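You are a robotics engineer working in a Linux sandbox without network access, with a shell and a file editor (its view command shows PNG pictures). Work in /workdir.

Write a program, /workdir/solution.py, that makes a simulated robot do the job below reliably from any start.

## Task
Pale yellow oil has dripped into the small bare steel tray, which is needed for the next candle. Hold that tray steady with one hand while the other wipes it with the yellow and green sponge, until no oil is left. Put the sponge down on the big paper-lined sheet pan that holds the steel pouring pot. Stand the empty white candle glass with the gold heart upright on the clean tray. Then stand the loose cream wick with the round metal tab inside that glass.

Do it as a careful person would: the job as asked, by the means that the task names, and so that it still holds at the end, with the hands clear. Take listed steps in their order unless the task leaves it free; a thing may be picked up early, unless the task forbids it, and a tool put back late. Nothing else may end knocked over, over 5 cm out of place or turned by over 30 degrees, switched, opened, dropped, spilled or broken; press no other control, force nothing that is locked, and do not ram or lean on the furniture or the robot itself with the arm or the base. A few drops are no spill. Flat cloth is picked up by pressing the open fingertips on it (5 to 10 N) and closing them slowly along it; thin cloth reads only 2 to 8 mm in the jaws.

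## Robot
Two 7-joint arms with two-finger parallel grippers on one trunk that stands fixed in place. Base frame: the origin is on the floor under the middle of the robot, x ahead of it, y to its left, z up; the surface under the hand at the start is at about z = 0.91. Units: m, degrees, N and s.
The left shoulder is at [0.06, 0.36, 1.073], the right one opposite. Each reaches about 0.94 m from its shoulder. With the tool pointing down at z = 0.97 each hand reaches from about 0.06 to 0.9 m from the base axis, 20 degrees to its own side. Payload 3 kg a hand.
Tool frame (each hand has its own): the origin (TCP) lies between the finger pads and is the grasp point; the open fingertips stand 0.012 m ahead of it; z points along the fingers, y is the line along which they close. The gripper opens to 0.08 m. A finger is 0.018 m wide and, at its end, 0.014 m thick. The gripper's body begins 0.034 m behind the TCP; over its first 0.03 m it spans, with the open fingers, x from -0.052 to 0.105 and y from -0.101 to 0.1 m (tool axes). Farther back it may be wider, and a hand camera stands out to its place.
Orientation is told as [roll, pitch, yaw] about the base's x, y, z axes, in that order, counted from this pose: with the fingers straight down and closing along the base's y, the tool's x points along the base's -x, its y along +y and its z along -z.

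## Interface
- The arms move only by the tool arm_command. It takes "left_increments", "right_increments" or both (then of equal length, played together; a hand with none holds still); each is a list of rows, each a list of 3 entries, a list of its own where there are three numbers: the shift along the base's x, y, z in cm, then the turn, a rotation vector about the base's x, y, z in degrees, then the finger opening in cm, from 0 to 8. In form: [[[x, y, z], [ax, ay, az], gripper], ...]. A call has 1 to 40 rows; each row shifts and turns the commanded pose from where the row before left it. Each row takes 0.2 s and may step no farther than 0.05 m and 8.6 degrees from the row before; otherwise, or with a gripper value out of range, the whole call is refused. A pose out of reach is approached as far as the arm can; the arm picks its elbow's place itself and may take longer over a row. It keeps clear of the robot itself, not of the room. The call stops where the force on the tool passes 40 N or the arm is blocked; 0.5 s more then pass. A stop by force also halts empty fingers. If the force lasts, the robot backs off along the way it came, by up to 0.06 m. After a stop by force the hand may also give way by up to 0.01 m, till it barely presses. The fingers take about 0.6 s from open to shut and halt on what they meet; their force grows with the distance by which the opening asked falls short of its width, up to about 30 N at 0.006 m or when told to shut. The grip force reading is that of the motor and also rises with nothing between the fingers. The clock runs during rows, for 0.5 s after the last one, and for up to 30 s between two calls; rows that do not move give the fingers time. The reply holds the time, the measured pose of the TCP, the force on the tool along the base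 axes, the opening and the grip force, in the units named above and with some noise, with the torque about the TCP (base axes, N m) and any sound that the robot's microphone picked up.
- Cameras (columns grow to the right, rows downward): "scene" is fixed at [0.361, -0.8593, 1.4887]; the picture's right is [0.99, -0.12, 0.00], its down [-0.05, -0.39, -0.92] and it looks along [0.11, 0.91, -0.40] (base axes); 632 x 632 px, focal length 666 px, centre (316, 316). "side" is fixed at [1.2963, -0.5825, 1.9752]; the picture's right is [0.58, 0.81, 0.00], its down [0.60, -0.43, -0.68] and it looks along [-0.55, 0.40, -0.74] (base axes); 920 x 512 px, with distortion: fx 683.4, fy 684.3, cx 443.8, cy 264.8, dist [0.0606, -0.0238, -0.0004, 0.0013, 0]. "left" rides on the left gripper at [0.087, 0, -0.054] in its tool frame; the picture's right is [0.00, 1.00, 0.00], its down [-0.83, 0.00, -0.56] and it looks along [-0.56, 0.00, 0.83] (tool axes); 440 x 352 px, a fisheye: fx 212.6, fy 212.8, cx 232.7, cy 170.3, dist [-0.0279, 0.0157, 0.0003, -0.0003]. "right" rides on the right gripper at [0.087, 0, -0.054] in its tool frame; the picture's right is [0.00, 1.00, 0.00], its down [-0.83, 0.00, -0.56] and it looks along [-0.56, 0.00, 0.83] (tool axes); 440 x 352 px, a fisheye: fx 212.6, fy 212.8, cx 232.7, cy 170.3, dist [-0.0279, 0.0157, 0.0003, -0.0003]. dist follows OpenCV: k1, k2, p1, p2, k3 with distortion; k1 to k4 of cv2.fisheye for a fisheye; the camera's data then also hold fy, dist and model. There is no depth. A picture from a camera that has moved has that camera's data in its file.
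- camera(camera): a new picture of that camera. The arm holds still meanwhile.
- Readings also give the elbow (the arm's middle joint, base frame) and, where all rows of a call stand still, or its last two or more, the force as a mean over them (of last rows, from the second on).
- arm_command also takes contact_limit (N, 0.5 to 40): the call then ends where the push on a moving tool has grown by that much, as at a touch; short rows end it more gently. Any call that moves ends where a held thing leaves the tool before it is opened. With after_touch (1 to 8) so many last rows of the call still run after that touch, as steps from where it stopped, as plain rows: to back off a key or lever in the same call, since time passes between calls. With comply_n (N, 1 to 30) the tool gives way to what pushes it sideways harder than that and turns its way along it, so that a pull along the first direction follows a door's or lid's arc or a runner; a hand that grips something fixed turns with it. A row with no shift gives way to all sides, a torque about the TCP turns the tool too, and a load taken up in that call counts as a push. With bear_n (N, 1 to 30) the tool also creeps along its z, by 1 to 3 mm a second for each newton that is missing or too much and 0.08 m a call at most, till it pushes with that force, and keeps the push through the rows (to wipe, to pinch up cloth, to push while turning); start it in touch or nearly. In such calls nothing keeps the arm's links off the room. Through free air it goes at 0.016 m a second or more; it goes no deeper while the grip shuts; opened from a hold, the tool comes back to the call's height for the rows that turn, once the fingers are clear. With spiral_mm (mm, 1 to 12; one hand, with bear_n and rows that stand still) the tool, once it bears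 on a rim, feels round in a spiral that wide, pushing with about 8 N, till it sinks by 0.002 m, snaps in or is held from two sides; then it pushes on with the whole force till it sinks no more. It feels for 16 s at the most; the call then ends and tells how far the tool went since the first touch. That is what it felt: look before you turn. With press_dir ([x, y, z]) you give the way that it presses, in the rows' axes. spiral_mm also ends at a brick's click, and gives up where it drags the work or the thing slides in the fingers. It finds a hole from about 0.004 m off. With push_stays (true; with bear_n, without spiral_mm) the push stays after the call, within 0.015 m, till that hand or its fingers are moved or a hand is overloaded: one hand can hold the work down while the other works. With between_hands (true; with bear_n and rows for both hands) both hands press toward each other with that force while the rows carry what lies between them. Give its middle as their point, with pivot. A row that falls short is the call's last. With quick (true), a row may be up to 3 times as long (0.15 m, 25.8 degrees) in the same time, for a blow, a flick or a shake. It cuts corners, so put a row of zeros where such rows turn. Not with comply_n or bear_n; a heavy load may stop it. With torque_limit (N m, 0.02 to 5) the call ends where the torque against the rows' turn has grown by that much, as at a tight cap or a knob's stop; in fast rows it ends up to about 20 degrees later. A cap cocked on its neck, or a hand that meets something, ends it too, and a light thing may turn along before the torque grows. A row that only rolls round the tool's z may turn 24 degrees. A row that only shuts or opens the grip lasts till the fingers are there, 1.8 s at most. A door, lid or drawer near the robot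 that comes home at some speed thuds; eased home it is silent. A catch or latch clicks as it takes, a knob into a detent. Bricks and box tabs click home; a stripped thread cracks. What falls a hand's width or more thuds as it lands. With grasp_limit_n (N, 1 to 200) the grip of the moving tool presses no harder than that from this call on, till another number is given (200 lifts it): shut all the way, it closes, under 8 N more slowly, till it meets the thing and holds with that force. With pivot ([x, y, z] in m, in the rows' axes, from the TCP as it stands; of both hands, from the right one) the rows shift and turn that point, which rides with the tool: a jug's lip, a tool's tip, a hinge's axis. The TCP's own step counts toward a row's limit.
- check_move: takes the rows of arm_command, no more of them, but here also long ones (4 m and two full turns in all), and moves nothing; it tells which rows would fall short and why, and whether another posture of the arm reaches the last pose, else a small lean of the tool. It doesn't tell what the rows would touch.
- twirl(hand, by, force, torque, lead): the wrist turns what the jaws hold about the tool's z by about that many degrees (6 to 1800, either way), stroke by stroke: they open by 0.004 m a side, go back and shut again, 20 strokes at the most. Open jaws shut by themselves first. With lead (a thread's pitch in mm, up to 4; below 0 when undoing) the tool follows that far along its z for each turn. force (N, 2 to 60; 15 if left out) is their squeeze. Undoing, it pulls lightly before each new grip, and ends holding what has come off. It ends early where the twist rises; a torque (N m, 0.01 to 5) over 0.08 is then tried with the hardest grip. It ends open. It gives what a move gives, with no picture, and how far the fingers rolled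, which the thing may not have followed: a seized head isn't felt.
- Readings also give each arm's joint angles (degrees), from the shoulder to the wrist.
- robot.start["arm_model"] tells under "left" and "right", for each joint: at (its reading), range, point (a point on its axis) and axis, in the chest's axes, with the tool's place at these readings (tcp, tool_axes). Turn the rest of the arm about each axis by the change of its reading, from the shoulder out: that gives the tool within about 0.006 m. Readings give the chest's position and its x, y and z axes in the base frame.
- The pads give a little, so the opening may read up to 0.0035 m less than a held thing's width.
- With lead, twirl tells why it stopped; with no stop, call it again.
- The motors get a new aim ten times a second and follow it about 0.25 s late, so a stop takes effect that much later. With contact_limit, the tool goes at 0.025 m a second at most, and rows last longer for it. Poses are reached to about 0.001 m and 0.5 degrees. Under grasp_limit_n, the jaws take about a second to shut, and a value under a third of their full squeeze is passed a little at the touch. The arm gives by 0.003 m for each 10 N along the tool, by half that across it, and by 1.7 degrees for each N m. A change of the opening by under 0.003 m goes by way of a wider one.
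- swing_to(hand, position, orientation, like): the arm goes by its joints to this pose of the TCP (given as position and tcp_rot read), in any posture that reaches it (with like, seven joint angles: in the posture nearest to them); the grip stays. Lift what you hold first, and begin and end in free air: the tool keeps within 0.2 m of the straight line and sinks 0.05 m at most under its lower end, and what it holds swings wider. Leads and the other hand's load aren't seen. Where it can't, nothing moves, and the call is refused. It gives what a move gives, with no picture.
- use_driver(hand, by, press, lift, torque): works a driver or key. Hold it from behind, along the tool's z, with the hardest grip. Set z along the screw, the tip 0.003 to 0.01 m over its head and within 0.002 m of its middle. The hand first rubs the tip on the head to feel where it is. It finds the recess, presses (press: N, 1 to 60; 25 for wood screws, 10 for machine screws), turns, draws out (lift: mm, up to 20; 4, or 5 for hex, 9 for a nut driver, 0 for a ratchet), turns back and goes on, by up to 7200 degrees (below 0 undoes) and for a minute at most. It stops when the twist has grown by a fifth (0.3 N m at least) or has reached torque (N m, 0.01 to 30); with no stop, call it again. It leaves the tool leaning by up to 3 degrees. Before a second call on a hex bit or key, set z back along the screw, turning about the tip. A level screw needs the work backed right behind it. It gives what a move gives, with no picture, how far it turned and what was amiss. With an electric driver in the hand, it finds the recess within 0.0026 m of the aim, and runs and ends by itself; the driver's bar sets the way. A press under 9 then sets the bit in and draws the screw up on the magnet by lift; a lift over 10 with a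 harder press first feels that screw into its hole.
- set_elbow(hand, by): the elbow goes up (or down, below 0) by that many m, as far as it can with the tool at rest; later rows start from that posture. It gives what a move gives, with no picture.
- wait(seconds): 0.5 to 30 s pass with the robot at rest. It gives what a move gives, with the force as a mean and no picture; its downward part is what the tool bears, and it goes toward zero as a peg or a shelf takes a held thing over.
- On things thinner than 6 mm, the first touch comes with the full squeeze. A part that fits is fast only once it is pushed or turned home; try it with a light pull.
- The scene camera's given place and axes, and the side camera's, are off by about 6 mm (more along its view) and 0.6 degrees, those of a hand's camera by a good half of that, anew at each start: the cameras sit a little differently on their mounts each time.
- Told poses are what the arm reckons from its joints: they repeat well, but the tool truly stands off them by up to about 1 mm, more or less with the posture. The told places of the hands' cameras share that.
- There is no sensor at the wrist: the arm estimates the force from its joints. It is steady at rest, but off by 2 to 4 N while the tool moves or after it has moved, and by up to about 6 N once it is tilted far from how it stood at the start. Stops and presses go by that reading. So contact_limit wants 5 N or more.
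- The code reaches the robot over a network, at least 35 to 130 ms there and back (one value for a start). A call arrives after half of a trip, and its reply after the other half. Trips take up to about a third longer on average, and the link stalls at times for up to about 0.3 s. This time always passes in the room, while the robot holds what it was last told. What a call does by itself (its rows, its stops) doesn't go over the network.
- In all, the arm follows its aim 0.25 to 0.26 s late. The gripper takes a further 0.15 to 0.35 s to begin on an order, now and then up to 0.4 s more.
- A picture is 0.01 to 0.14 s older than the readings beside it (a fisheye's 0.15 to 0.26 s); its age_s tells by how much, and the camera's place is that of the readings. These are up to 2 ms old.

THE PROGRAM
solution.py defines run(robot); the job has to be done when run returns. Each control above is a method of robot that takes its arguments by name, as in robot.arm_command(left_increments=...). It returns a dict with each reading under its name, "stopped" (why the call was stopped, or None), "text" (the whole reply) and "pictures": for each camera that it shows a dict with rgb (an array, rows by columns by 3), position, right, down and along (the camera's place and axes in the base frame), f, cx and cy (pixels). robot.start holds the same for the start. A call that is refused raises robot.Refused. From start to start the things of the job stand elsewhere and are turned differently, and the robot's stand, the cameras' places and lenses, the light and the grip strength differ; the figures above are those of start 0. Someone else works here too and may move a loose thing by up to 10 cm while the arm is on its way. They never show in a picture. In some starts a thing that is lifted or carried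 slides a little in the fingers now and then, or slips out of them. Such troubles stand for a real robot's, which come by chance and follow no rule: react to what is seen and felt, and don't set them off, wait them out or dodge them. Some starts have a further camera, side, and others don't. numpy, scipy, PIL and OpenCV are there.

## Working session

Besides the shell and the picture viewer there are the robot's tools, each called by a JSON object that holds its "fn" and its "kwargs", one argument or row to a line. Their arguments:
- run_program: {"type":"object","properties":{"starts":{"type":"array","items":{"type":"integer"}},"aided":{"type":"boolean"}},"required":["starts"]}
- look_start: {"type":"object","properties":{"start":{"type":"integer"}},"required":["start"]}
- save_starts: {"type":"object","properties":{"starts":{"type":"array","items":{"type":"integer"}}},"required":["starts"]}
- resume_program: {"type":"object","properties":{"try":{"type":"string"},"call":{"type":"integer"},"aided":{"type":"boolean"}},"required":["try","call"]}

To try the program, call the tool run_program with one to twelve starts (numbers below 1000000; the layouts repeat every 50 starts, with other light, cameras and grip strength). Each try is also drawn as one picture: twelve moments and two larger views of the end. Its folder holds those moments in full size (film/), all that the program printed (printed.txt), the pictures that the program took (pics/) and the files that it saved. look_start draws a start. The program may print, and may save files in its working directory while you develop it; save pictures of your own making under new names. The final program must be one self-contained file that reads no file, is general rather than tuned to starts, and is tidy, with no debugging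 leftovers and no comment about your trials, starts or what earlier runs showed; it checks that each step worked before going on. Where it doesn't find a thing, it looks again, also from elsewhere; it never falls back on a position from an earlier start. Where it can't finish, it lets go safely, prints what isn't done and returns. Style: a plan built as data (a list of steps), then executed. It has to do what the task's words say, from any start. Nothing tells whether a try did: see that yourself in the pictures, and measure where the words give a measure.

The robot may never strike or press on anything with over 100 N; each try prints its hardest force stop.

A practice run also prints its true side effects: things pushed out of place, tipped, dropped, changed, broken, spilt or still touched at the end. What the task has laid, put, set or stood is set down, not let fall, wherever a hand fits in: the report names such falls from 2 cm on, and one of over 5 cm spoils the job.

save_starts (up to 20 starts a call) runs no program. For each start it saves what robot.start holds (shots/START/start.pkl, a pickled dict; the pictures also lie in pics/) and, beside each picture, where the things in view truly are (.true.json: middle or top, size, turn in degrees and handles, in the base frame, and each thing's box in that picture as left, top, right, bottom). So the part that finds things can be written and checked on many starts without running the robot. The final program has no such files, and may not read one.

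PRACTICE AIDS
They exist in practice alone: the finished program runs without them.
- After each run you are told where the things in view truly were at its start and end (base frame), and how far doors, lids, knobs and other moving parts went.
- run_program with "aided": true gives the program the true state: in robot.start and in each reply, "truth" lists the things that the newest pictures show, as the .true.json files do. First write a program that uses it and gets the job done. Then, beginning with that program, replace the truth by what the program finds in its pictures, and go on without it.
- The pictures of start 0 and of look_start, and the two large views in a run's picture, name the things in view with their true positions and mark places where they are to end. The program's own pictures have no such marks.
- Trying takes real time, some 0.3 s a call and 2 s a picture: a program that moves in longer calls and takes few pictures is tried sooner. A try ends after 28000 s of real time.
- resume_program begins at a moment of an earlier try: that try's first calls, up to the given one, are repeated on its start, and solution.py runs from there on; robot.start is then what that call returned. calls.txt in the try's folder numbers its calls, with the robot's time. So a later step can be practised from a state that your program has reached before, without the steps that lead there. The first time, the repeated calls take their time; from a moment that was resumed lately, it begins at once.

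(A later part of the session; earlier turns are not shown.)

```bash
cd /workdir; ls; cat build.sh; wc -l src/*.py dev/*.py; cat src/a_geometry.py
```

```text
build.sh
dev
pics
runs
shots
solution.py
src
start0
summ.py
#!/bin/bash
cd /workdir
if [ "$1" = final ]; then cat src/[a-e]_*.py | grep -vE '^\s+find_[a-z_]+\.(fit|stain) = ' > solution.py; else cat src/[a-e]_*.py dev/debug.py $1 > solution.py; fi
python -c "import solution" && wc -l solution.py
  251 src/a_geometry.py
  283 src/b_view.py
  120 src/c_choices.py
  142 src/d_arms.py
  384 src/e_steps.py
  108 dev/base.py
   21 dev/col.py
   63 dev/debug.py
   18 dev/e1.py
   33 dev/e2.py
   42 dev/e3.py
   34 dev/e4.py
   24 dev/e5.py
   20 dev/e6.py
   18 dev/e7.py
   19 dev/e8.py
   31 dev/fake.py
   17 dev/io_.py
   30 dev/kin.py
   24 dev/lib.py
   13 dev/mont.py
   11 dev/t1.py
    9 dev/t2.py
   15 dev/t3.py
   25 dev/t4.py
   12 dev/t5.py
   10 dev/t6.py
    9 dev/t7.py
   50 dev/wplan.py
 1836 total
"""Wipe the oil out of the steel tray, then stand the candle glass on it and the wick in the glass.

Lengths are in metres and angles in degrees. Things are found by laying their known shapes over the
pictures of the hand cameras. The job is the list PLAN at the end of this file.
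"""
import math
from collections import namedtuple

import cv2
import numpy as np
from scipy.spatial.transform import Rotation

# ---------------------------------------------------------------- sizes

TABLE_Z = 0.910
FLOOR_Z = 0.913                             # the paper in the pan, and the floor of the tray
WORK_AREA = (0.20, 1.04, -0.50, 0.46)       # where things are looked for: x from, to, y from, to
TRAY_HALF = np.array([0.100, 0.070])
TRAY_FLOOR_HALF = np.array([0.088, 0.059])
PAN_HALF = np.array([0.2275, 0.165])
PAPER_HALF = np.array([0.198, 0.138])
SPONGE_HALF = np.array([0.045, 0.030])
SPONGE_HEIGHT = 0.032
GLASS_RADIUS, GLASS_HEIGHT, GLASS_FOOT = 0.040, 0.087, 0.014
WICK_LENGTH, TAB_RADIUS = 0.149, 0.0095
WICK_BOW = np.polyfit([0, 0.026, 0.046, 0.066, 0.086, 0.106, 0.126, 0.149],
                      [0, 0.0052, 0.0099, 0.014, 0.0159, 0.0145, 0.0105, 0.0044], 5)

HANDS = ('left', 'right')
SIDE = {'left': 1, 'right': -1}
OTHER = {'left': 'right', 'right': 'left'}
SHOULDER = {hand: np.array([0.06, 0.36 * SIDE[hand], 1.073]) for hand in HANDS}
UPPER_ARM, FOREARM = 0.327, 0.393
UP = np.array([0.0, 0.0, 1.0])
FINGERS_DOWN = np.diag([-1.0, 1.0, -1.0])


# ---------------------------------------------------------------- geometry

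def heading(yaw):
    """The level unit vector(s) at this yaw."""
    yaw = np.radians(yaw)
    return np.stack([np.cos(yaw), np.sin(yaw), 0 * yaw], -1)


def bearing(vector):
    return math.degrees(math.atan2(vector[1], vector[0]))


def wrap(angle, period=360):
    return (angle + period / 2) % period - period / 2


def length(vector):
    return float(np.linalg.norm(vector))


def unit(vectors):
    return vectors / (np.linalg.norm(vectors, axis=-1, keepdims=True) + 1e-12)


def turned(rotation_vector):
    return Rotation.from_rotvec(rotation_vector, degrees=True).as_matrix()


def at_height(point, z):
    return np.array([point[0], point[1], z])


def placed(flat, points):
    """Points (u, v, z) of a thing that lies at flat = (x, y, yaw); flat may be a stack of such."""
    flat, points = np.asarray(flat, float)[..., None, :], np.asarray(points, float)
    cos, sin = np.cos(np.radians(flat[..., 2])), np.sin(np.radians(flat[..., 2]))
    u, v, z = points.T
    return np.stack([flat[..., 0] + cos * u - sin * v, flat[..., 1] + sin * u + cos * v, z + 0 * cos], -1)


def outline(half, z, step=0.008):
    """Points along the sides of a rectangle."""
    us, vs = (np.linspace(-h, h, int(2 * h / step) + 2)[1:-1] for h in half)
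    return np.array([[u, s * half[1], z] for u in us for s in (-1, 1)]
                    + [[s * half[0], v, z] for v in vs for s in (-1, 1)])


def filled(half, z, step=0.012):
    """Points all over a rectangle."""
    us, vs = (np.linspace(-h, h, int(2 * h / step) + 2) for h in half)
    return np.array([[u, v, z] for u in us for v in vs])


def grid(area, step):
    """The (x, y) of a raster over the area, with x along the rows."""
    return np.stack(np.meshgrid(np.arange(area[0], area[1], step), np.arange(area[2], area[3], step),
                                indexing='ij'), -1)


def raised(points, z):
    return np.concatenate([points[..., :2], np.full(points.shape[:-1] + (1,), z)], -1)


def around(point, reach):
    return (point[0] - reach, point[0] + reach, point[1] - reach, point[1] + reach)


def maximise(score, start, spread, rounds=7, count=120):
    """Cross-entropy search. score rates a stack of candidates; returns the best one and its score."""
    random = np.random.default_rng(0)
    best, spread = np.array(start, float), np.array(spread, float)
    for _ in range(rounds):
        candidates = best + spread * random.standard_normal((count, len(best)))
        candidates[0] = best
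        scores = score(candidates)
        order = np.argsort(-scores)
        best = candidates[order[0]]
        spread = 0.75 * candidates[order[:max(8, count // 20)]].std(0) + 0.25 * spread
    return best, float(scores[order[0]])


class Pose:
    """A pose of a tool. The yaw isn't wrapped, so it also tells which way round the wrist is wound."""

    def __init__(self, position, yaw=0.0, pitch=0.0, roll=0.0):
        self.position = np.array(position, float)
        self.angles = np.array([yaw, pitch, roll], float)
        self.axes = Rotation.from_euler('xyz', [roll, pitch, yaw], degrees=True).as_matrix() @ FINGERS_DOWN

    @classmethod
    def from_axes(cls, position, axes, near_yaw):
        roll, pitch, yaw = Rotation.from_matrix(axes @ FINGERS_DOWN).as_euler('xyz', degrees=True)
        return cls(position, near_yaw + wrap(yaw - near_yaw), pitch, roll)

    def at(self, position):
        return Pose(position, *self.angles)

    def shifted(self, shift):
        return self.at(self.position + shift)

    def at_height(self, z):
        return self.at(at_height(self.position, z))

    def backed(self, distance):
        return self.shifted(-distance * self.axes[:, 2])


Frame = namedtuple('Frame', 'position axes')


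def relative(frame, base):
    """The frame as seen from the base."""
    return Frame((frame.position - base.position) @ base.axes, base.axes.T @ frame.axes)


def carried(frame, base):
    """Where a frame that rides on the base is in the room."""
    return Frame(base.position + base.axes @ frame.position, base.axes @ frame.axes)


def wick_shape(along):
    """Points of the wick in its own frame: the origin is the tab, z stands on the tab, the wick bows toward x."""
    along = np.asarray(along, float)
    return np.stack([np.polyval(WICK_BOW, along), 0 * along, along], -1)


def wick_point(wick, along):
    return wick.position + wick.axes @ wick_shape(along)


def wick_direction(wick, along):
    return unit(wick_point(wick, along + 0.004) - wick_point(wick, along - 0.004))


def lying_wicks(flats, bow):
    """The frames of wicks that rest on the tab's edge and the tip, bowed to the left (1) or the right (-1).

    flats holds the (x, y, yaw) of their middles.
    """
    along = unit(heading(flats[:, 2]) - 0.052 * UP)
    across = bow * heading(flats[:, 2] + 90)
    tabs = raised(flats[:, :2] - WICK_LENGTH / 2 * along[:, :2], FLOOR_Z + TAB_RADIUS - 0.001)
    return Frame(tabs, np.stack([across, np.cross(along, across), along], -1))


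# ---------------------------------------------------------------- the robot's shape and reach

GRIPPER_BALLS = np.array(
    [[0, y, z, r] for y in np.linspace(-0.078, 0.078, 7) for z, r in ((-0.058, 0.025), (-0.08, 0.03))]
    + [[-0.038, 0, -0.053, 0.02], [-0.038, 0, -0.072, 0.02], [0.094, 0, -0.064, 0.02], [0.06, 0, -0.085, 0.012],
       [0, 0.05, -0.125, 0.035], [0, -0.05, -0.125, 0.035]]
    + [[0, 0, z, 0.05] for z in (-0.125, -0.17, -0.215, -0.26)])


def finger_balls(opening):
    return np.array([[0, s * (opening / 2 + out), z, r] for s in (-1, 1)
                     for out, z, r in ((0.007, 0.003, 0.010), (0.012, -0.009, 0.011), (0.017, -0.022, 0.013))])


def balls_on(pose, balls):
    return np.c_[pose.position + balls[:, :3] @ pose.axes.T, balls[:, 3]]


def wrist_and_elbow(hand, pose):
    shoulder, along = SHOULDER[hand], pose.axes[:, 2]
    flange, elbow = pose.position - 0.207 * along, shoulder + UPPER_ARM * UP
    for _ in range(3):
        wrist = flange + 0.088 * unit(elbow - flange - along * ((elbow - flange) @ along))
        span, line = min(length(wrist - shoulder), UPPER_ARM + FOREARM), unit(wrist - shoulder)
        ahead = (UPPER_ARM ** 2 - FOREARM ** 2 + span ** 2) / (2 * span)
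        elbow = shoulder + ahead * line + math.sqrt(max(UPPER_ARM ** 2 - ahead ** 2, 0)) * unit(UP - line * line[2])
    return wrist, elbow


def spare_reach(hand, pose):
    """How much farther the arm could stretch; below 0 the pose is out of reach."""
    return UPPER_ARM + FOREARM - 0.006 - length(wrist_and_elbow(hand, pose)[0] - SHOULDER[hand])


def within_reach(hand, pose):
    """The pose, drawn toward the shoulder as far as the arm needs."""
    lack = max(0.01 - spare_reach(hand, pose), 0)
    return pose.shifted(1.1 * lack * heading(bearing(SHOULDER[hand] - pose.position)))


def arm_balls(hand, pose, opening):
    """Balls (x, y, z, radius) that fill the fingers, the hand and the forearm."""
    local = np.vstack([GRIPPER_BALLS, finger_balls(opening)])
    wrist, elbow = wrist_and_elbow(hand, pose)
    forearm = [[*(wrist + t * (elbow - wrist)), 0.075] for t in (0, 0.15, 0.3, 0.5)]
    return np.vstack([balls_on(pose, local), forearm])


def gap_between(balls, others):
    apart = np.linalg.norm(balls[:, None, :3] - others[None, :, :3], axis=-1)
    return float((apart - balls[:, None, 3] - others[None, :, 3]).min())


def gap_to_posts(balls, posts):
    """The least gap between the balls and upright cylinders (x, y, radius, top)."""
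    gaps = [np.hypot(np.maximum(np.hypot(balls[:, 0] - x, balls[:, 1] - y) - radius, 0),
                     np.maximum(balls[:, 2] - top, 0)) - balls[:, 3] for x, y, radius, top in posts]
    return float(np.min(gaps)) if gaps else 1.0


def easy_yaw(hand, point):
    """The yaw in the middle of the wrist's range at this place."""
    return bearing(point - SHOULDER[hand]) - 45 * SIDE[hand]


def wrist_yaw(hand, point, yaw):
    """This yaw as the wrist can take it at that place, or None."""
    turn = wrap(yaw - easy_yaw(hand, point))
    return easy_yaw(hand, point) + turn if abs(turn) < 140 else None
```

```bash
cd /workdir; cat src/b_view.py
```

```text
# ---------------------------------------------------------------- pictures

def ramp(values, low, high):
    """-1 at low, +1 at high, a straight line in between."""
    return np.clip(2 * (values - low) / (high - low) - 1, -1, 1).astype(np.float32)


def white_of(picture):
    """The colour of the grey gripper body at the foot of a hand camera's picture."""
    rows, columns = picture['rgb'].shape[:2]
    return np.median(picture['rgb'][int(0.95 * rows):, columns // 3:2 * columns // 3].reshape(-1, 3), 0) + 4.0


class View:
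    """A picture of a hand's fisheye camera, with its colours counted from a known white."""

    def __init__(self, picture, white, hidden=()):
        self.position = np.array(picture['position'], float)
        self.axes = np.array([picture['right'], picture['down'], picture['along']], float)
        self.focal = np.array([picture['f'], picture.get('fy', picture['f'])], np.float32)
        self.centre = np.array([picture['cx'], picture['cy']], np.float32)
        self.lens = np.array(picture['dist'][:4], np.float32)
        rgb = cv2.GaussianBlur(picture['rgb'].astype(np.float32), (0, 0), 0.6)
        self.logs = np.log((rgb + 4) / white).astype(np.float32)
        self.clear = self._clear_part(rgb, hidden)
        self.unburnt = self.clear * (rgb.max(-1) < 235)
        light = self.logs[..., 1]
        red = (self.logs[..., 0] - light) * (rgb.min(-1) < 235)
        yellow = (light - self.logs[..., 2]) * (rgb.min(-1) < 235)
        self.strand = np.dstack([self.logs[..., 2], red + yellow, self.clear])
        self.oil = (yellow - red) * self.unburnt
        self.black = ramp(light, -1.0, -1.5) * self.clear
        self.grey = np.minimum(ramp(np.maximum(red, yellow), 0.32, 0.14), np.maximum(-self.black, -0.3)) * self.clear
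        self.green = np.minimum(ramp(red, -0.02, -0.26), ramp(yellow, 0.0, 0.2)) * self.clear
        self.paper = np.minimum(ramp(red / np.maximum(yellow, 0.05), 0.80, 0.62),
                                np.minimum(ramp(yellow, 0.2, 0.32), ramp(red, 0.06, 0.16))) * self.clear

    def _clear_part(self, rgb, hidden):
        """1 inside the lens's circle where no part of the robot is in the way, else 0."""
        rows, columns = np.indices(rgb.shape[:2])
        across = (columns - self.centre[0]) / self.focal[0]
        down = (rows - self.centre[1]) / self.focal[1]
        clear = ((np.hypot(across, down) < 1.05) & (down < 0.67 - 0.3 * across ** 2)).astype(np.float32)
        return self._blank(clear, hidden)

    def _blank(self, layer, balls):
        angles = np.linspace(0, 2 * np.pi, 16)[:, None]
        for *centre, radius in balls:
            offset = np.array(centre) - self.position
            if offset @ self.axes[2] > radius:
                across = unit(np.cross(offset, self.axes[1]))
                ring = np.cos(angles) * across + np.sin(angles) * np.cross(unit(offset), across)
                cv2.fillConvexPoly(layer, self.project(centre + radius * ring).astype(np.int32), 0)
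        return layer

    def ignore_lines_in(self, balls):
        self.strand[..., 2] = self._blank(self.strand[..., 2].copy(), balls)

    def project(self, points):
        local = ((np.asarray(points) - self.position) @ self.axes.T).astype(np.float32)
        off_axis = np.hypot(local[..., 0], local[..., 1]) + 1e-9
        angle = np.minimum(np.arctan2(off_axis, local[..., 2]), 1.6)
        a2, k = angle * angle, self.lens
        bent = angle * (1 + a2 * (k[0] + a2 * (k[1] + a2 * (k[2] + a2 * k[3]))))
        return local[..., :2] * (bent / off_axis)[..., None] * self.focal + self.centre

    def read(self, layer, points):
        """The layer's values at a two-dimensional stack of points in the room; 0 outside the picture."""
        return cv2.remap(layer, self.project(points), None, cv2.INTER_LINEAR)


def seen(views, layer, points):
    """A layer's value at the points, as the mean over the views that show them."""
    total = sum(view.read(getattr(view, layer), points) for view in views)
    return total / np.maximum(sum(view.read(view.clear, points) for view in views), 1)


def stamp(points, yaw, step):
    """A square raster, with the points (u, v) turned by the yaw about its middle; its cells add up to 1."""
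    reach = math.ceil(np.linalg.norm(points[:, :2], axis=1).max() / step)
    raster = np.zeros((2 * reach + 1,) * 2, np.float32)
    np.add.at(raster, tuple((np.rint(placed([0, 0, yaw], points)[:, :2] / step).astype(int) + reach).T), 1)
    return raster / len(points)


def sweep(raster, step, points, yaws):
    """For each yaw and each cell of the raster: its mean over the points (u, v) laid there."""
    return np.array([cv2.filter2D(raster, -1, stamp(points, yaw, step), borderType=cv2.BORDER_CONSTANT)
                     for yaw in yaws])


def find_pattern(views, pattern, area, step, least):
    """Where a level pattern fits best, as (x, y, yaw), or None if it fits less well than least.

    The pattern is a list of (layer, weight, points); it looks the same after half a turn.
    """
    cells, yaws = grid(area, step), np.arange(0, 180, 6)
    scores = sum(weight * sweep(seen(views, layer, raised(cells, points[:, 2].mean())), step, points, yaws)
                 for layer, weight, points in pattern)
    turn, row, column = np.unravel_index(scores.argmax(), scores.shape)

    def score(flats):
        return sum(weight * seen(views, layer, placed(flats, points)).mean(1) for layer, weight, points in pattern)

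    flat, fit = maximise(score, [*cells[row, column], yaws[turn]], [step, step, 3], count=60)
    find_pattern.fit = fit
    return flat if fit > least else None


def band(half, z, *offsets):
    """Outlines at these distances outside a rectangle (below 0: inside it)."""
    return np.vstack([outline(half + offset, z) for offset in offsets])


# ---------------------------------------------------------------- finding the things

def find_sponge(views, area=WORK_AREA):
    top = TABLE_Z + SPONGE_HEIGHT - 0.002
    return find_pattern(views, [('green', 0.5, band(SPONGE_HALF, top, -0.0015, -0.005, -0.009, -0.018)),
                                ('green', -0.5, band(SPONGE_HALF, top, 0.0015, 0.005, 0.009))], area, 0.005, 0.45)


def find_tray(views, area=WORK_AREA):
    rim = TABLE_Z + 0.009
    return find_pattern(views, [('grey', 0.5, band(TRAY_HALF, rim, -0.004, -0.008, -0.013, -0.025)),
                                ('grey', -0.5, band(TRAY_HALF, rim, 0.0, 0.004, 0.008, 0.015))], area, 0.006, 0.4)


def find_pan(views, area=WORK_AREA):
    """The pan is tan paper inside a steel rim."""
    table = band(PAN_HALF, TABLE_Z + 0.026, 0.006, 0.014)
    return find_pattern(views, [('grey', 0.3, band(PAN_HALF, TABLE_Z + 0.023, -0.002, -0.007, -0.012)),
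                                ('paper', 0.2, band(PAPER_HALF, FLOOR_Z, -0.008, -0.04)),
                                ('grey', -0.3, table), ('paper', -0.2, table)], area, 0.008, 0.2)


def find_oil(views, tray):
    """The oily spots (u, v) on the tray's floor, and the share of the floor that could be judged."""
    step = 0.002
    half = TRAY_FLOOR_HALF - 0.004
    cells = grid((-half[0], half[0], -half[1], half[1]), step)
    points = placed(tray, raised(cells, FLOOR_Z).reshape(-1, 3)).reshape(cells.shape[:2] + (3,))
    stain = np.full(cells.shape[:2], np.nan)
    for view in views:
        fair = cv2.erode(np.float32((view.read(view.unburnt, points) > 0.99) & (view.read(view.green, points) < -0.2)),
                         np.ones((5, 5)))
        if fair.mean() > 0.2:
            oil = view.read(view.oil, points)
            oil = cv2.GaussianBlur((oil - np.median(oil[fair > 0])) * fair, (0, 0), 1.5)
            stain = np.fmin(stain, np.where(fair > 0, oil, np.nan))     # a reflection shows in one view only
    count, labels = cv2.connectedComponents(np.uint8(stain > 0.06))
    patches = [k for k in range(1, count) if (labels == k).sum() >= 12 and stain[labels == k].max() > 0.1]
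    find_oil.stain = stain
    return cells[np.isin(labels, patches)], float(np.isfinite(stain).mean())


def glass_fit(view, centres, margin):
    """How well a white glass that stands at each of these centres fits the picture."""
    away = unit(raised(centres - view.position[:2], 0))[:, None]
    foot, top, radius = FLOOR_Z + GLASS_FOOT, FLOOR_Z + GLASS_HEIGHT, GLASS_RADIUS - 0.001
    rim, base, sides = np.arange(0, 360, 12), np.arange(105, 260, 15), np.linspace(foot, top, 9)[1:-1]
    angles = np.radians(np.r_[rim, base, 90 + 0 * sides, 270 + 0 * sides])[:, None]
    middle = raised(centres, 0)[:, None] + np.r_[top + 0 * rim, foot + 0 * base, sides, sides][:, None] * UP
    outward = np.cos(angles) * away + np.sin(angles) * np.cross(UP, away)
    inner, outer = middle + (radius - margin) * outward, middle + (radius + margin) * outward
    edge = np.tanh(np.abs(view.read(view.logs, inner) - view.read(view.logs, outer)).max(-1) / 0.25)
    edge *= view.read(view.clear, inner) * view.read(view.clear, outer)
    grey = sum(view.read(view.grey, middle + share * radius * outward) for share in (0.35, 0.85)) / 2
    return (0.5 * edge + 0.5 * grey - 0.15 * np.maximum(view.read(view.grey, outer), -0.5)).mean(1)


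def find_glass(views, area):
    """The (x, y) of the white glass, standing upright, or None."""
    def score(centres, margin=0.002):
        return np.mean([glass_fit(view, centres, margin) for view in views], 0)

    cells = grid(area, 0.007).reshape(-1, 2)
    rough = np.concatenate([score(part, 0.005) for part in np.array_split(cells, len(cells) // 2000 + 1)])
    centre, fit = maximise(score, cells[rough.argmax()], [0.004, 0.004], 4, 60)
    find_glass.fit = fit
    return centre if fit > 0.55 else None


def strand_evidence(middle, *sides):
    """0 to 1 for a thin cream line on an even ground: paler than a coloured one, or warmer than a grey one."""
    low, high = np.min(sides, 0), np.max(sides, 0)
    rise = middle - high - 0.25 * (high - low)
    contrast = np.maximum(rise[..., 0] * (low[..., 1] > 0.35), rise[..., 1] * (high[..., 1] < 0.4))
    even = np.clip((0.6 - (high - low)[..., 0]) / 0.3, 0, 1)
    return np.tanh(np.maximum(contrast, 0) / 0.15) * even * low[..., 2] * (middle[..., 1] > 0.05)


def wick_fit(view, wicks):
    """How well each of a stack of wick frames fits the picture, from 0 to 1."""
    def shown(local):
        points = wicks.position[:, None] + np.einsum('nij,mj->nmi', wicks.axes, local)
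        return view.project(points), np.linalg.norm(points - view.position, axis=-1, keepdims=True)

    def read(layer, pixels):
        return cv2.remap(layer, pixels.astype(np.float32), None, cv2.INTER_LINEAR)

    line, distance = shown(wick_shape(np.linspace(0.01, WICK_LENGTH - 0.003, 26)))
    aside = unit(np.gradient(line, axis=1))[..., ::-1] * [1, -1] * (0.0014 * view.focal[0] / distance + 1.8)
    strand = strand_evidence(*(read(view.strand, line + k * aside) for k in (0, -1, 1, -1.8, 1.8)))
    edge, _ = shown(TAB_RADIUS * heading(np.arange(0, 360, 30)))
    outward = unit(edge - edge.mean(1, keepdims=True))
    step = np.abs(read(view.logs, edge - 1.2 * outward) - read(view.logs, edge + 2.0 * outward)).max(-1)
    return 0.75 * strand.mean(1) + 0.25 * (np.tanh(step / 0.25) * read(view.clear, edge)).mean(1)


def rim_balls(flat, half, z, radius):
    points = placed(flat, outline(half, z, radius))
    return np.c_[points, np.full(len(points), radius)]


def lying_wick_guesses(view, area, count=6):
    """The (x, y, yaw) and bow of the places where thin pale lines follow the wick's curve best."""
    step, pad = 0.0025, 32
    raster = view.read(view.strand, raised(grid(area, step / 2), FLOOR_Z + 0.005))
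    lines = []
    for direction in np.arange(8) * 22.5:
        shift = np.rint(3 * heading(direction + 90)[:2]).astype(int)
        evidence = strand_evidence(raster, *(np.roll(raster, k * shift, (0, 1)) for k in (-1, 1, -2, 2)))
        lines.append(np.pad(cv2.dilate(np.float32(evidence), np.ones((3, 3)))[::2, ::2], pad))
    rows, columns = np.array(lines[0].shape) - 2 * pad
    shape, guesses = wick_shape(np.linspace(0.01, WICK_LENGTH - 0.003, 16)), []
    for bow in (-1, 1):
        for yaw in range(0, 360, 4):
            points = placed([0, 0, yaw], np.c_[shape[:, 2] - WICK_LENGTH / 2, bow * shape[:, 0], shape[:, 1]])
            total = np.zeros((rows, columns), np.float32)
            for (i, j), along in zip(np.rint(points[:, :2] / step).astype(int) + pad, np.gradient(points, axis=0)):
                total += lines[round(bearing(along) / 22.5) % 8][i:i + rows, j:j + columns]
            _, best, _, (column, row) = cv2.minMaxLoc(total)
            guesses.append((best, np.array([area[0] + row * step, area[2] + column * step, yaw]), bow))
    chosen = []
    for _, flat, bow in sorted(guesses, key=lambda guess: -guess[0]):
        if all(length(flat[:2] - other[:2]) > 0.02 or abs(wrap(flat[2] - other[2])) > 20 for other, _ in chosen):
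            chosen.append((flat, bow))
    return chosen[:count]


def find_lying_wick(views, area, rims):
    """The frame of the wick where it lies on its side, or None. rims are balls over shiny edges that aren't it."""
    found = []
    for view in views:
        view.ignore_lines_in(rims)
        for flat, bow in lying_wick_guesses(view, area):
            flat, fit = maximise(lambda flats: wick_fit(view, lying_wicks(flats, bow)), flat, [0.003, 0.003, 2], 5, 80)
            found.append((fit, Frame(*(part[0] for part in lying_wicks(flat[None], bow)))))
    fit, wick = max(found, key=lambda entry: entry[0])
    find_lying_wick.fit = sorted([round(f[0], 2) for f in found])[::-1]
    return wick if fit > 0.55 else None


def refit_wick(views, wick, along, shift, turn):
    """The best frame near this one, and its fit.

    The wick may have shifted along its own axes and turned about them, round its point at along, by about so much.
    """
    pivot, spread = wick_shape(along), np.r_[shift, turn]

    def frames(changes):
        turns = turned(changes[:, 3:])
        return Frame(wick.position + (pivot + changes[:, :3] - turns @ pivot) @ wick.axes.T, wick.axes @ turns)

    def score(changes):
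        fit = np.mean([wick_fit(view, frames(changes)) for view in views], 0)
        return fit - 0.008 * ((changes / spread) ** 2).sum(1)

    change, fit = maximise(score, np.zeros(6), spread, rounds=8, count=700)
    return Frame(*(part[0] for part in frames(change[None]))), fit


def free_paper(views, pan, step):
    """A raster over the pan, and for each cell how far it is from anything that isn't bare paper."""
    cells = grid(around(pan, length(PAN_HALF)), step)
    offsets = cells - pan[:2]
    inside = ((np.abs(offsets @ heading(pan[2])[:2]) < PAPER_HALF[0])
              & (np.abs(offsets @ heading(pan[2] + 90)[:2]) < PAPER_HALF[1]))
    bare = seen(views, 'paper', raised(cells, FLOOR_Z)) > 0.1
    return cells, cv2.distanceTransform(np.uint8(inside & bare), cv2.DIST_L2, 5) * step
```

```bash
cd /workdir; cat src/c_choices.py src/d_arms.py
```

```text
# ---------------------------------------------------------------- choosing grips and places

SPONGE_GRIP_Z, SPONGE_PITCH, SPONGE_SQUEEZED = 0.937, -18, 0.04
HOLD_Z, HOLD_PITCH, HOLD_OPENING = 0.927, -18, 0.04
GLASS_GRIP_Z, GLASS_PITCH = 0.985, -22
WICK_GRIP_Z, WICK_PITCH = 0.927, -12
WICK_LOW_GRIP, WICK_TIP_GRIP = 0.042, 0.135     # how far from the tab the wick is pinched

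Wipe = namedtuple('Wipe', 'gap hand yaw low high hold')


def choose_wipe(tray, oil, hand=None):
    """Which hand wipes, between which (u, v) the sponge's middle goes, and where the other hand presses.

    The hands face each other along the tray, with the holding one at the end that is free of oil.
    The given hand keeps the sponge if there is room for it.
    """
    end = 1 if oil[:, 0].mean() > 0 else -1
    room = TRAY_FLOOR_HALF - SPONGE_HALF - [0.003, 0.005]
    middle = (oil.min(0) + oil.max(0)) / 2
    low, high = (np.clip(middle + sign * np.array([0.01, 0.03]), -room, room) for sign in (-1, 1))
    low[0], high[0] = np.sort(end * np.maximum(end * np.array([low[0], high[0]]), 0.02))
    centre, options = at_height(tray, FLOOR_Z), []
    for wiper in HANDS:
        yaws = [wrist_yaw(wiper, centre, tray[2] + turn) for turn in (0, 180)]
        for yaw in (yaw for yaw in yaws if yaw is not None):
            corners = placed(tray, [[u, v, SPONGE_GRIP_Z] for u in (low[0], high[0]) for v in (low[1], high[1])])
            swept = np.vstack([arm_balls(wiper, Pose(corner, yaw, SPONGE_PITCH), 0.045) for corner in corners])
            for turn in (-30, -15, 0, 15, 30, 150, 165, 180, 195, 210):
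                hold_yaw = wrist_yaw(OTHER[wiper], centre, tray[2] + turn)
                tips = np.abs(placed([0, 0, turn], filled([0.009, HOLD_OPENING / 2 + 0.014], 0))[:, :2]).max(0)
                u, v = TRAY_FLOOR_HALF - 0.003 - tips
                for aside in (-v, 0, v) if hold_yaw is not None else ():
                    hold = Pose(placed(tray, [[-end * u, aside, HOLD_Z]])[0], hold_yaw, HOLD_PITCH)
                    gap = gap_between(swept, arm_balls(OTHER[wiper], hold, HOLD_OPENING))
                    options.append((min(gap, 0.04) + 0.1 * gap - 0.1 * abs(aside)
                                    + (0.03 if wiper == hand else 0.008 if wiper == 'right' else 0),
                                    Wipe(gap, wiper, yaw, low, high, hold)))
    return max(options, key=lambda option: option[0])[1]


def wipe_strokes(wipe):
    """The sponge's way as (u, v): from the oil's middle outward, then in lanes across and along the tray."""
    shares = [(0.5, 0.5), (0.2, 0.3), (0.8, 0.3), (0.8, 0.7), (0.2, 0.7),
              (0, 0), (1, 0), (1, 1), (0, 1), (0, 0), (0.5, 0), (0.5, 1), (1, 1), (1, 0),
              (0, 0.25), (1, 0.5), (0, 0.75), (0.5, 0.5)]
    return wipe.low + np.array(shares) * (wipe.high - wipe.low)


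def sponge_grip(hand, sponge, next_yaw=None):
    """The pose that takes the sponge across its width with the least turning of the wrist."""
    point = at_height(sponge, SPONGE_GRIP_Z)
    easy = bearing(point - SHOULDER[hand])
    wanted = easy if next_yaw is None else (2 * easy + next_yaw) / 3
    yaws = [wrist_yaw(hand, point, sponge[2] + turn) for turn in (0, 180)]
    return Pose(point, min((yaw for yaw in yaws if yaw is not None), key=lambda yaw: abs(yaw - wanted)), SPONGE_PITCH)


def sponge_rest(hand, views, pan, wick, posts):
    """The pose that lays the sponge on bare paper in the pan, clear of the wick and the posts, or None."""
    step = 0.003
    cells, room = free_paper(views, pan, step)
    if wick is not None:
        for point in [wick_point(wick, along) for along in np.linspace(0, WICK_LENGTH, 16)]:
            room = np.minimum(room, np.linalg.norm(cells - point[:2], axis=-1) - 0.016)
    footprint = np.vstack([filled(SPONGE_HALF, 0, step / 2), filled([0.009, 0.044], 0, step / 2)])
    far = np.linalg.norm(cells - SHOULDER[hand][:2], axis=-1)
    options = []
    for yaw in bearing(at_height(pan, 0) - SHOULDER[hand]) + np.arange(-60, 61, 6):
        clearance = cv2.erode(np.float32(room), np.uint8(stamp(footprint, yaw, step) > 0))
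        merit = np.where(clearance > 0.002, np.minimum(clearance, 0.009) - 0.08 * far, -1)
        row, column = np.unravel_index(merit.argmax(), merit.shape)
        level = Pose(at_height(cells[row, column], SPONGE_GRIP_Z + 0.003), yaw, SPONGE_PITCH)
        hinge = np.cross(UP, heading(bearing(SHOULDER[hand] - level.position)))
        for lean in (0, 5, 10) if merit[row, column] > -1 else ():
            pose = Pose.from_axes(level.position, turned(lean * hinge) @ level.axes, yaw)
            if spare_reach(hand, pose) > -0.003 and gap_to_posts(arm_balls(hand, pose, 0.065), posts) > 0.01:
                options.append((merit[row, column] - 0.0004 * lean, pose))
    return max(options, key=lambda option: option[0])[1] if options else None


def glass_grip(centre):
    """The right hand pinches the wall on its own side and leans back toward its shoulder."""
    yaw = bearing(at_height(centre, 0) - SHOULDER['right'])
    return Pose(at_height(centre, GLASS_GRIP_Z) + (GLASS_RADIUS - 0.002) * heading(yaw - 90), yaw, GLASS_PITCH)


def glass_post(centre):
    return (centre[0], centre[1], GLASS_RADIUS, FLOOR_Z + GLASS_HEIGHT)


def wick_grip(wick):
    """The right hand pinches the lying wick near the tab, which leaves the tip free for the left."""
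    point = at_height(wick_point(wick, WICK_LOW_GRIP), WICK_GRIP_Z)
    easy = easy_yaw('right', point)
    return Pose(point, easy + np.clip(wrap(bearing(wick_direction(wick, WICK_LOW_GRIP)) - easy), -155, 155), WICK_PITCH)


def offering_pose(held):
    """The pose in which the right hand points the held wick's tip up and toward the left hand."""
    poses = [Pose([0.48, -0.12, 1.06], yaw, -45) for yaw in range(30, 150, 3)]
    return min(poses, key=lambda pose: abs(bearing(wick_direction(carried(held, pose), WICK_TIP_GRIP)) - 90))


def tip_grip(wick):
    """The left hand takes the tip with its fingers along the wick, closing in the plane of its bow."""
    along, point = -wick_direction(wick, WICK_TIP_GRIP), wick_point(wick, WICK_TIP_GRIP)
    easy = easy_yaw('left', point)
    poses = [Pose.from_axes(point, np.c_[normal, np.cross(along, normal), along], easy)
             for normal in (wick.axes[:, 1], -wick.axes[:, 1])]
    return min(poses, key=lambda pose: abs(pose.angles[0] - easy))


def standing_pose(held, tab):
    """The pose in which the left hand holds the wick upright with its tab at this point."""
    yaw = bearing(tab - SHOULDER['left'])
    axes = turned((yaw - Pose.from_axes(tab, held.axes.T, 0).angles[0]) * UP) @ held.axes.T
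    return Pose.from_axes(tab - axes @ held.position, axes, yaw)


# ---------------------------------------------------------------- moving and looking

SAFE_Z = 1.08
PARK = {hand: Pose([0.38, 0.50 * SIDE[hand], 1.22], -45 * SIDE[hand]) for hand in HANDS}
SPONGE_BALLS = np.array([[x * 0.95 - 0.003, y, 0.01 + x * 0.31, 0.022]
                         for x in (-0.032, 0, 0.032) for y in (-0.015, 0.015)])


class Trouble(Exception):
    """A step didn't work. The message tells what was seen or felt."""


def steps_along(start, path, step):
    """The poses, one for each row, that lead from the start through the path."""
    poses = [start]
    for goal in path:
        last = poses[-1]
        shift, turn = goal.position - last.position, goal.angles - last.angles
        turning = math.hypot(abs(turn[0]) + abs(turn[2]), turn[1])
        count = math.ceil(max(length(shift) / step, turning / 8.4) - 0.02)
        poses += [Pose(last.position + shift * k / count, *(last.angles + turn * k / count))
                  for k in range(1, count + 1)]
    return poses


class Arms:
    """Both arms, moved through poses in the base frame."""

    def __init__(self, robot):
        self.robot, self.readings = robot, robot.start
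        self.white = {hand: white_of(robot.start['pictures'][hand]) for hand in HANDS}
        self.opening = {hand: 0.08 for hand in HANDS}
        self.load = {hand: None for hand in HANDS}

    def pose(self, hand):
        roll, pitch, yaw = self.readings[hand + '_tcp_rot']
        joints = self.readings[hand + '_joint angles']
        wound = SIDE[hand] * (joints[6] - joints[0] - joints[2])
        return Pose(self.readings[hand + '_position'], wound + wrap(yaw - wound), pitch, roll)

    def width(self, hand):
        return self.readings[hand + '_grip_width']

    def holds(self, hand, thing):
        """Whether the jaws read as they do with this thing between them."""
        width = self.width(hand)
        if thing == 'sponge':
            return SPONGE_SQUEEZED + 0.0006 < width < 0.06
        return 0.003 < width < 0.009 if thing == 'glass' else 0.0005 < width < 0.004

    def view(self, hand, picture):
        own = finger_balls(self.width(hand))
        own = np.vstack([own, SPONGE_BALLS]) if self.load[hand] == 'sponge' else own
        other = arm_balls(OTHER[hand], self.pose(OTHER[hand]), self.width(OTHER[hand]))
        hidden = np.vstack([balls_on(self.pose(hand), own), other])
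        return View(picture, self.white[hand], hidden if self.load[hand] != 'wick' else other)

    def look(self, hand):
        return self.view(hand, self.robot.camera(camera=hand)['pictures'][hand])

    def _play(self, tracks, rest, **options):
        """Plays one list of poses for each hand, then so many rows at rest. Returns why it stopped, or None."""
        count = max(len(track) for track in tracks.values()) - 1 + rest
        rows = {}
        for hand, track in tracks.items():
            track = track + [track[-1]] * (count + 1 - len(track))
            rows[hand + '_increments'] = [
                [(100 * (b.position - a.position)).tolist(),
                 Rotation.from_matrix(b.axes @ a.axes.T).as_rotvec(degrees=True).tolist(), 100 * self.opening[hand]]
                for a, b in zip(track, track[1:])]
        for first in range(0, count, 40):
            self.readings = self.robot.arm_command(**{key: part[first:first + 40] for key, part in rows.items()},
                                                   **options)
            for hand, thing in self.load.items():
                if thing and not self.holds(hand, thing):
                    self.load[hand] = None
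                    raise Trouble(f'the {thing} has left the {hand} hand')
            if self.readings['stopped']:
                return self.readings['stopped']
        return None

    def _follow(self, tracks, rest, **options):
        stopped = self._play(tracks, rest, **options)
        if stopped:
            raise Trouble(f'a move was stopped: {stopped}')
        for hand, track in tracks.items():
            if length(self.pose(hand).position - track[-1].position) > 0.02:
                raise Trouble(f'the {hand} hand fell short of its goal')

    def go(self, hand, *path, step=0.04, rest=1, **options):
        self._follow({hand: steps_along(self.pose(hand), path, step)}, rest, **options)

    def feel(self, hand, goal, force=6):
        """Goes slowly toward the goal, and tells whether it touched something on the way."""
        return bool(self._play({hand: steps_along(self.pose(hand), [goal], 0.004)}, 0, contact_limit=force))

    def set_opening(self, hand, opening, rest=1):
        self.opening[hand] = opening
        self._play({hand: [self.pose(hand)]}, rest)

    def seize(self, hand, thing, opening=0.0):
        self.set_opening(hand, opening, 2)
        if not self.holds(hand, thing):
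            raise Trouble(f'the {hand} hand closed to {self.width(hand):.4f} m, not on the {thing}')
        self.load[hand] = thing

    def release(self, hand, *openings):
        self.load[hand] = None
        for opening in openings:
            self.set_opening(hand, opening)

    def route(self, hand, goal, height=SAFE_Z):
        """A path to the goal that does its long way and its turning above the things on the table."""
        start = self.pose(hand)
        if length(goal.position[:2] - start.position[:2]) < 0.03 and length(goal.angles - start.angles) < 20:
            return [goal]
        lifted = [pose.at_height(height) for pose in (start, goal) if pose.position[2] < height - 0.005]
        return [within_reach(hand, pose) for pose in lifted] + [goal]

    def travel(self, hand, goal, other_goal=None, height=SAFE_Z, step=0.04):
        """Takes the hand to the goal. The other one goes to its own goal, or out of the way, and starts first."""
        other = OTHER[hand]
        own = steps_along(self.pose(hand), self.route(hand, goal, height), step)
        first = steps_along(self.pose(other), self.route(other, other_goal or PARK[other], height), 0.04)
        balls = [[arm_balls(h, pose, self.opening[h]) for pose in track] for h, track in ((hand, own), (other, first))]

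        def gap(row, other_row):
            return gap_between(balls[0][np.clip(row, 0, len(own) - 1)], balls[1][min(other_row, len(first) - 1)])

        wanted = min(0.05, gap(0, 0), gap(len(own), len(first))) - 0.005
        delay = next((delay for delay in range(0, len(first), 2)
                      if all(gap(row - delay, row) > wanted for row in range(len(own) + delay))), len(first))
        self._follow({hand: own[:1] * delay + own, other: first}, 1)

    def rise(self):
        """Lifts the empty hands straight up from whatever they are at."""
        low = [hand for hand in HANDS if self.load[hand] is None and self.pose(hand).position[2] < 1.02]
        if low:
            self._play({hand: steps_along(self.pose(hand), [within_reach(hand, self.pose(hand).at_height(1.04))], 0.02)
                        for hand in low}, 0)
```

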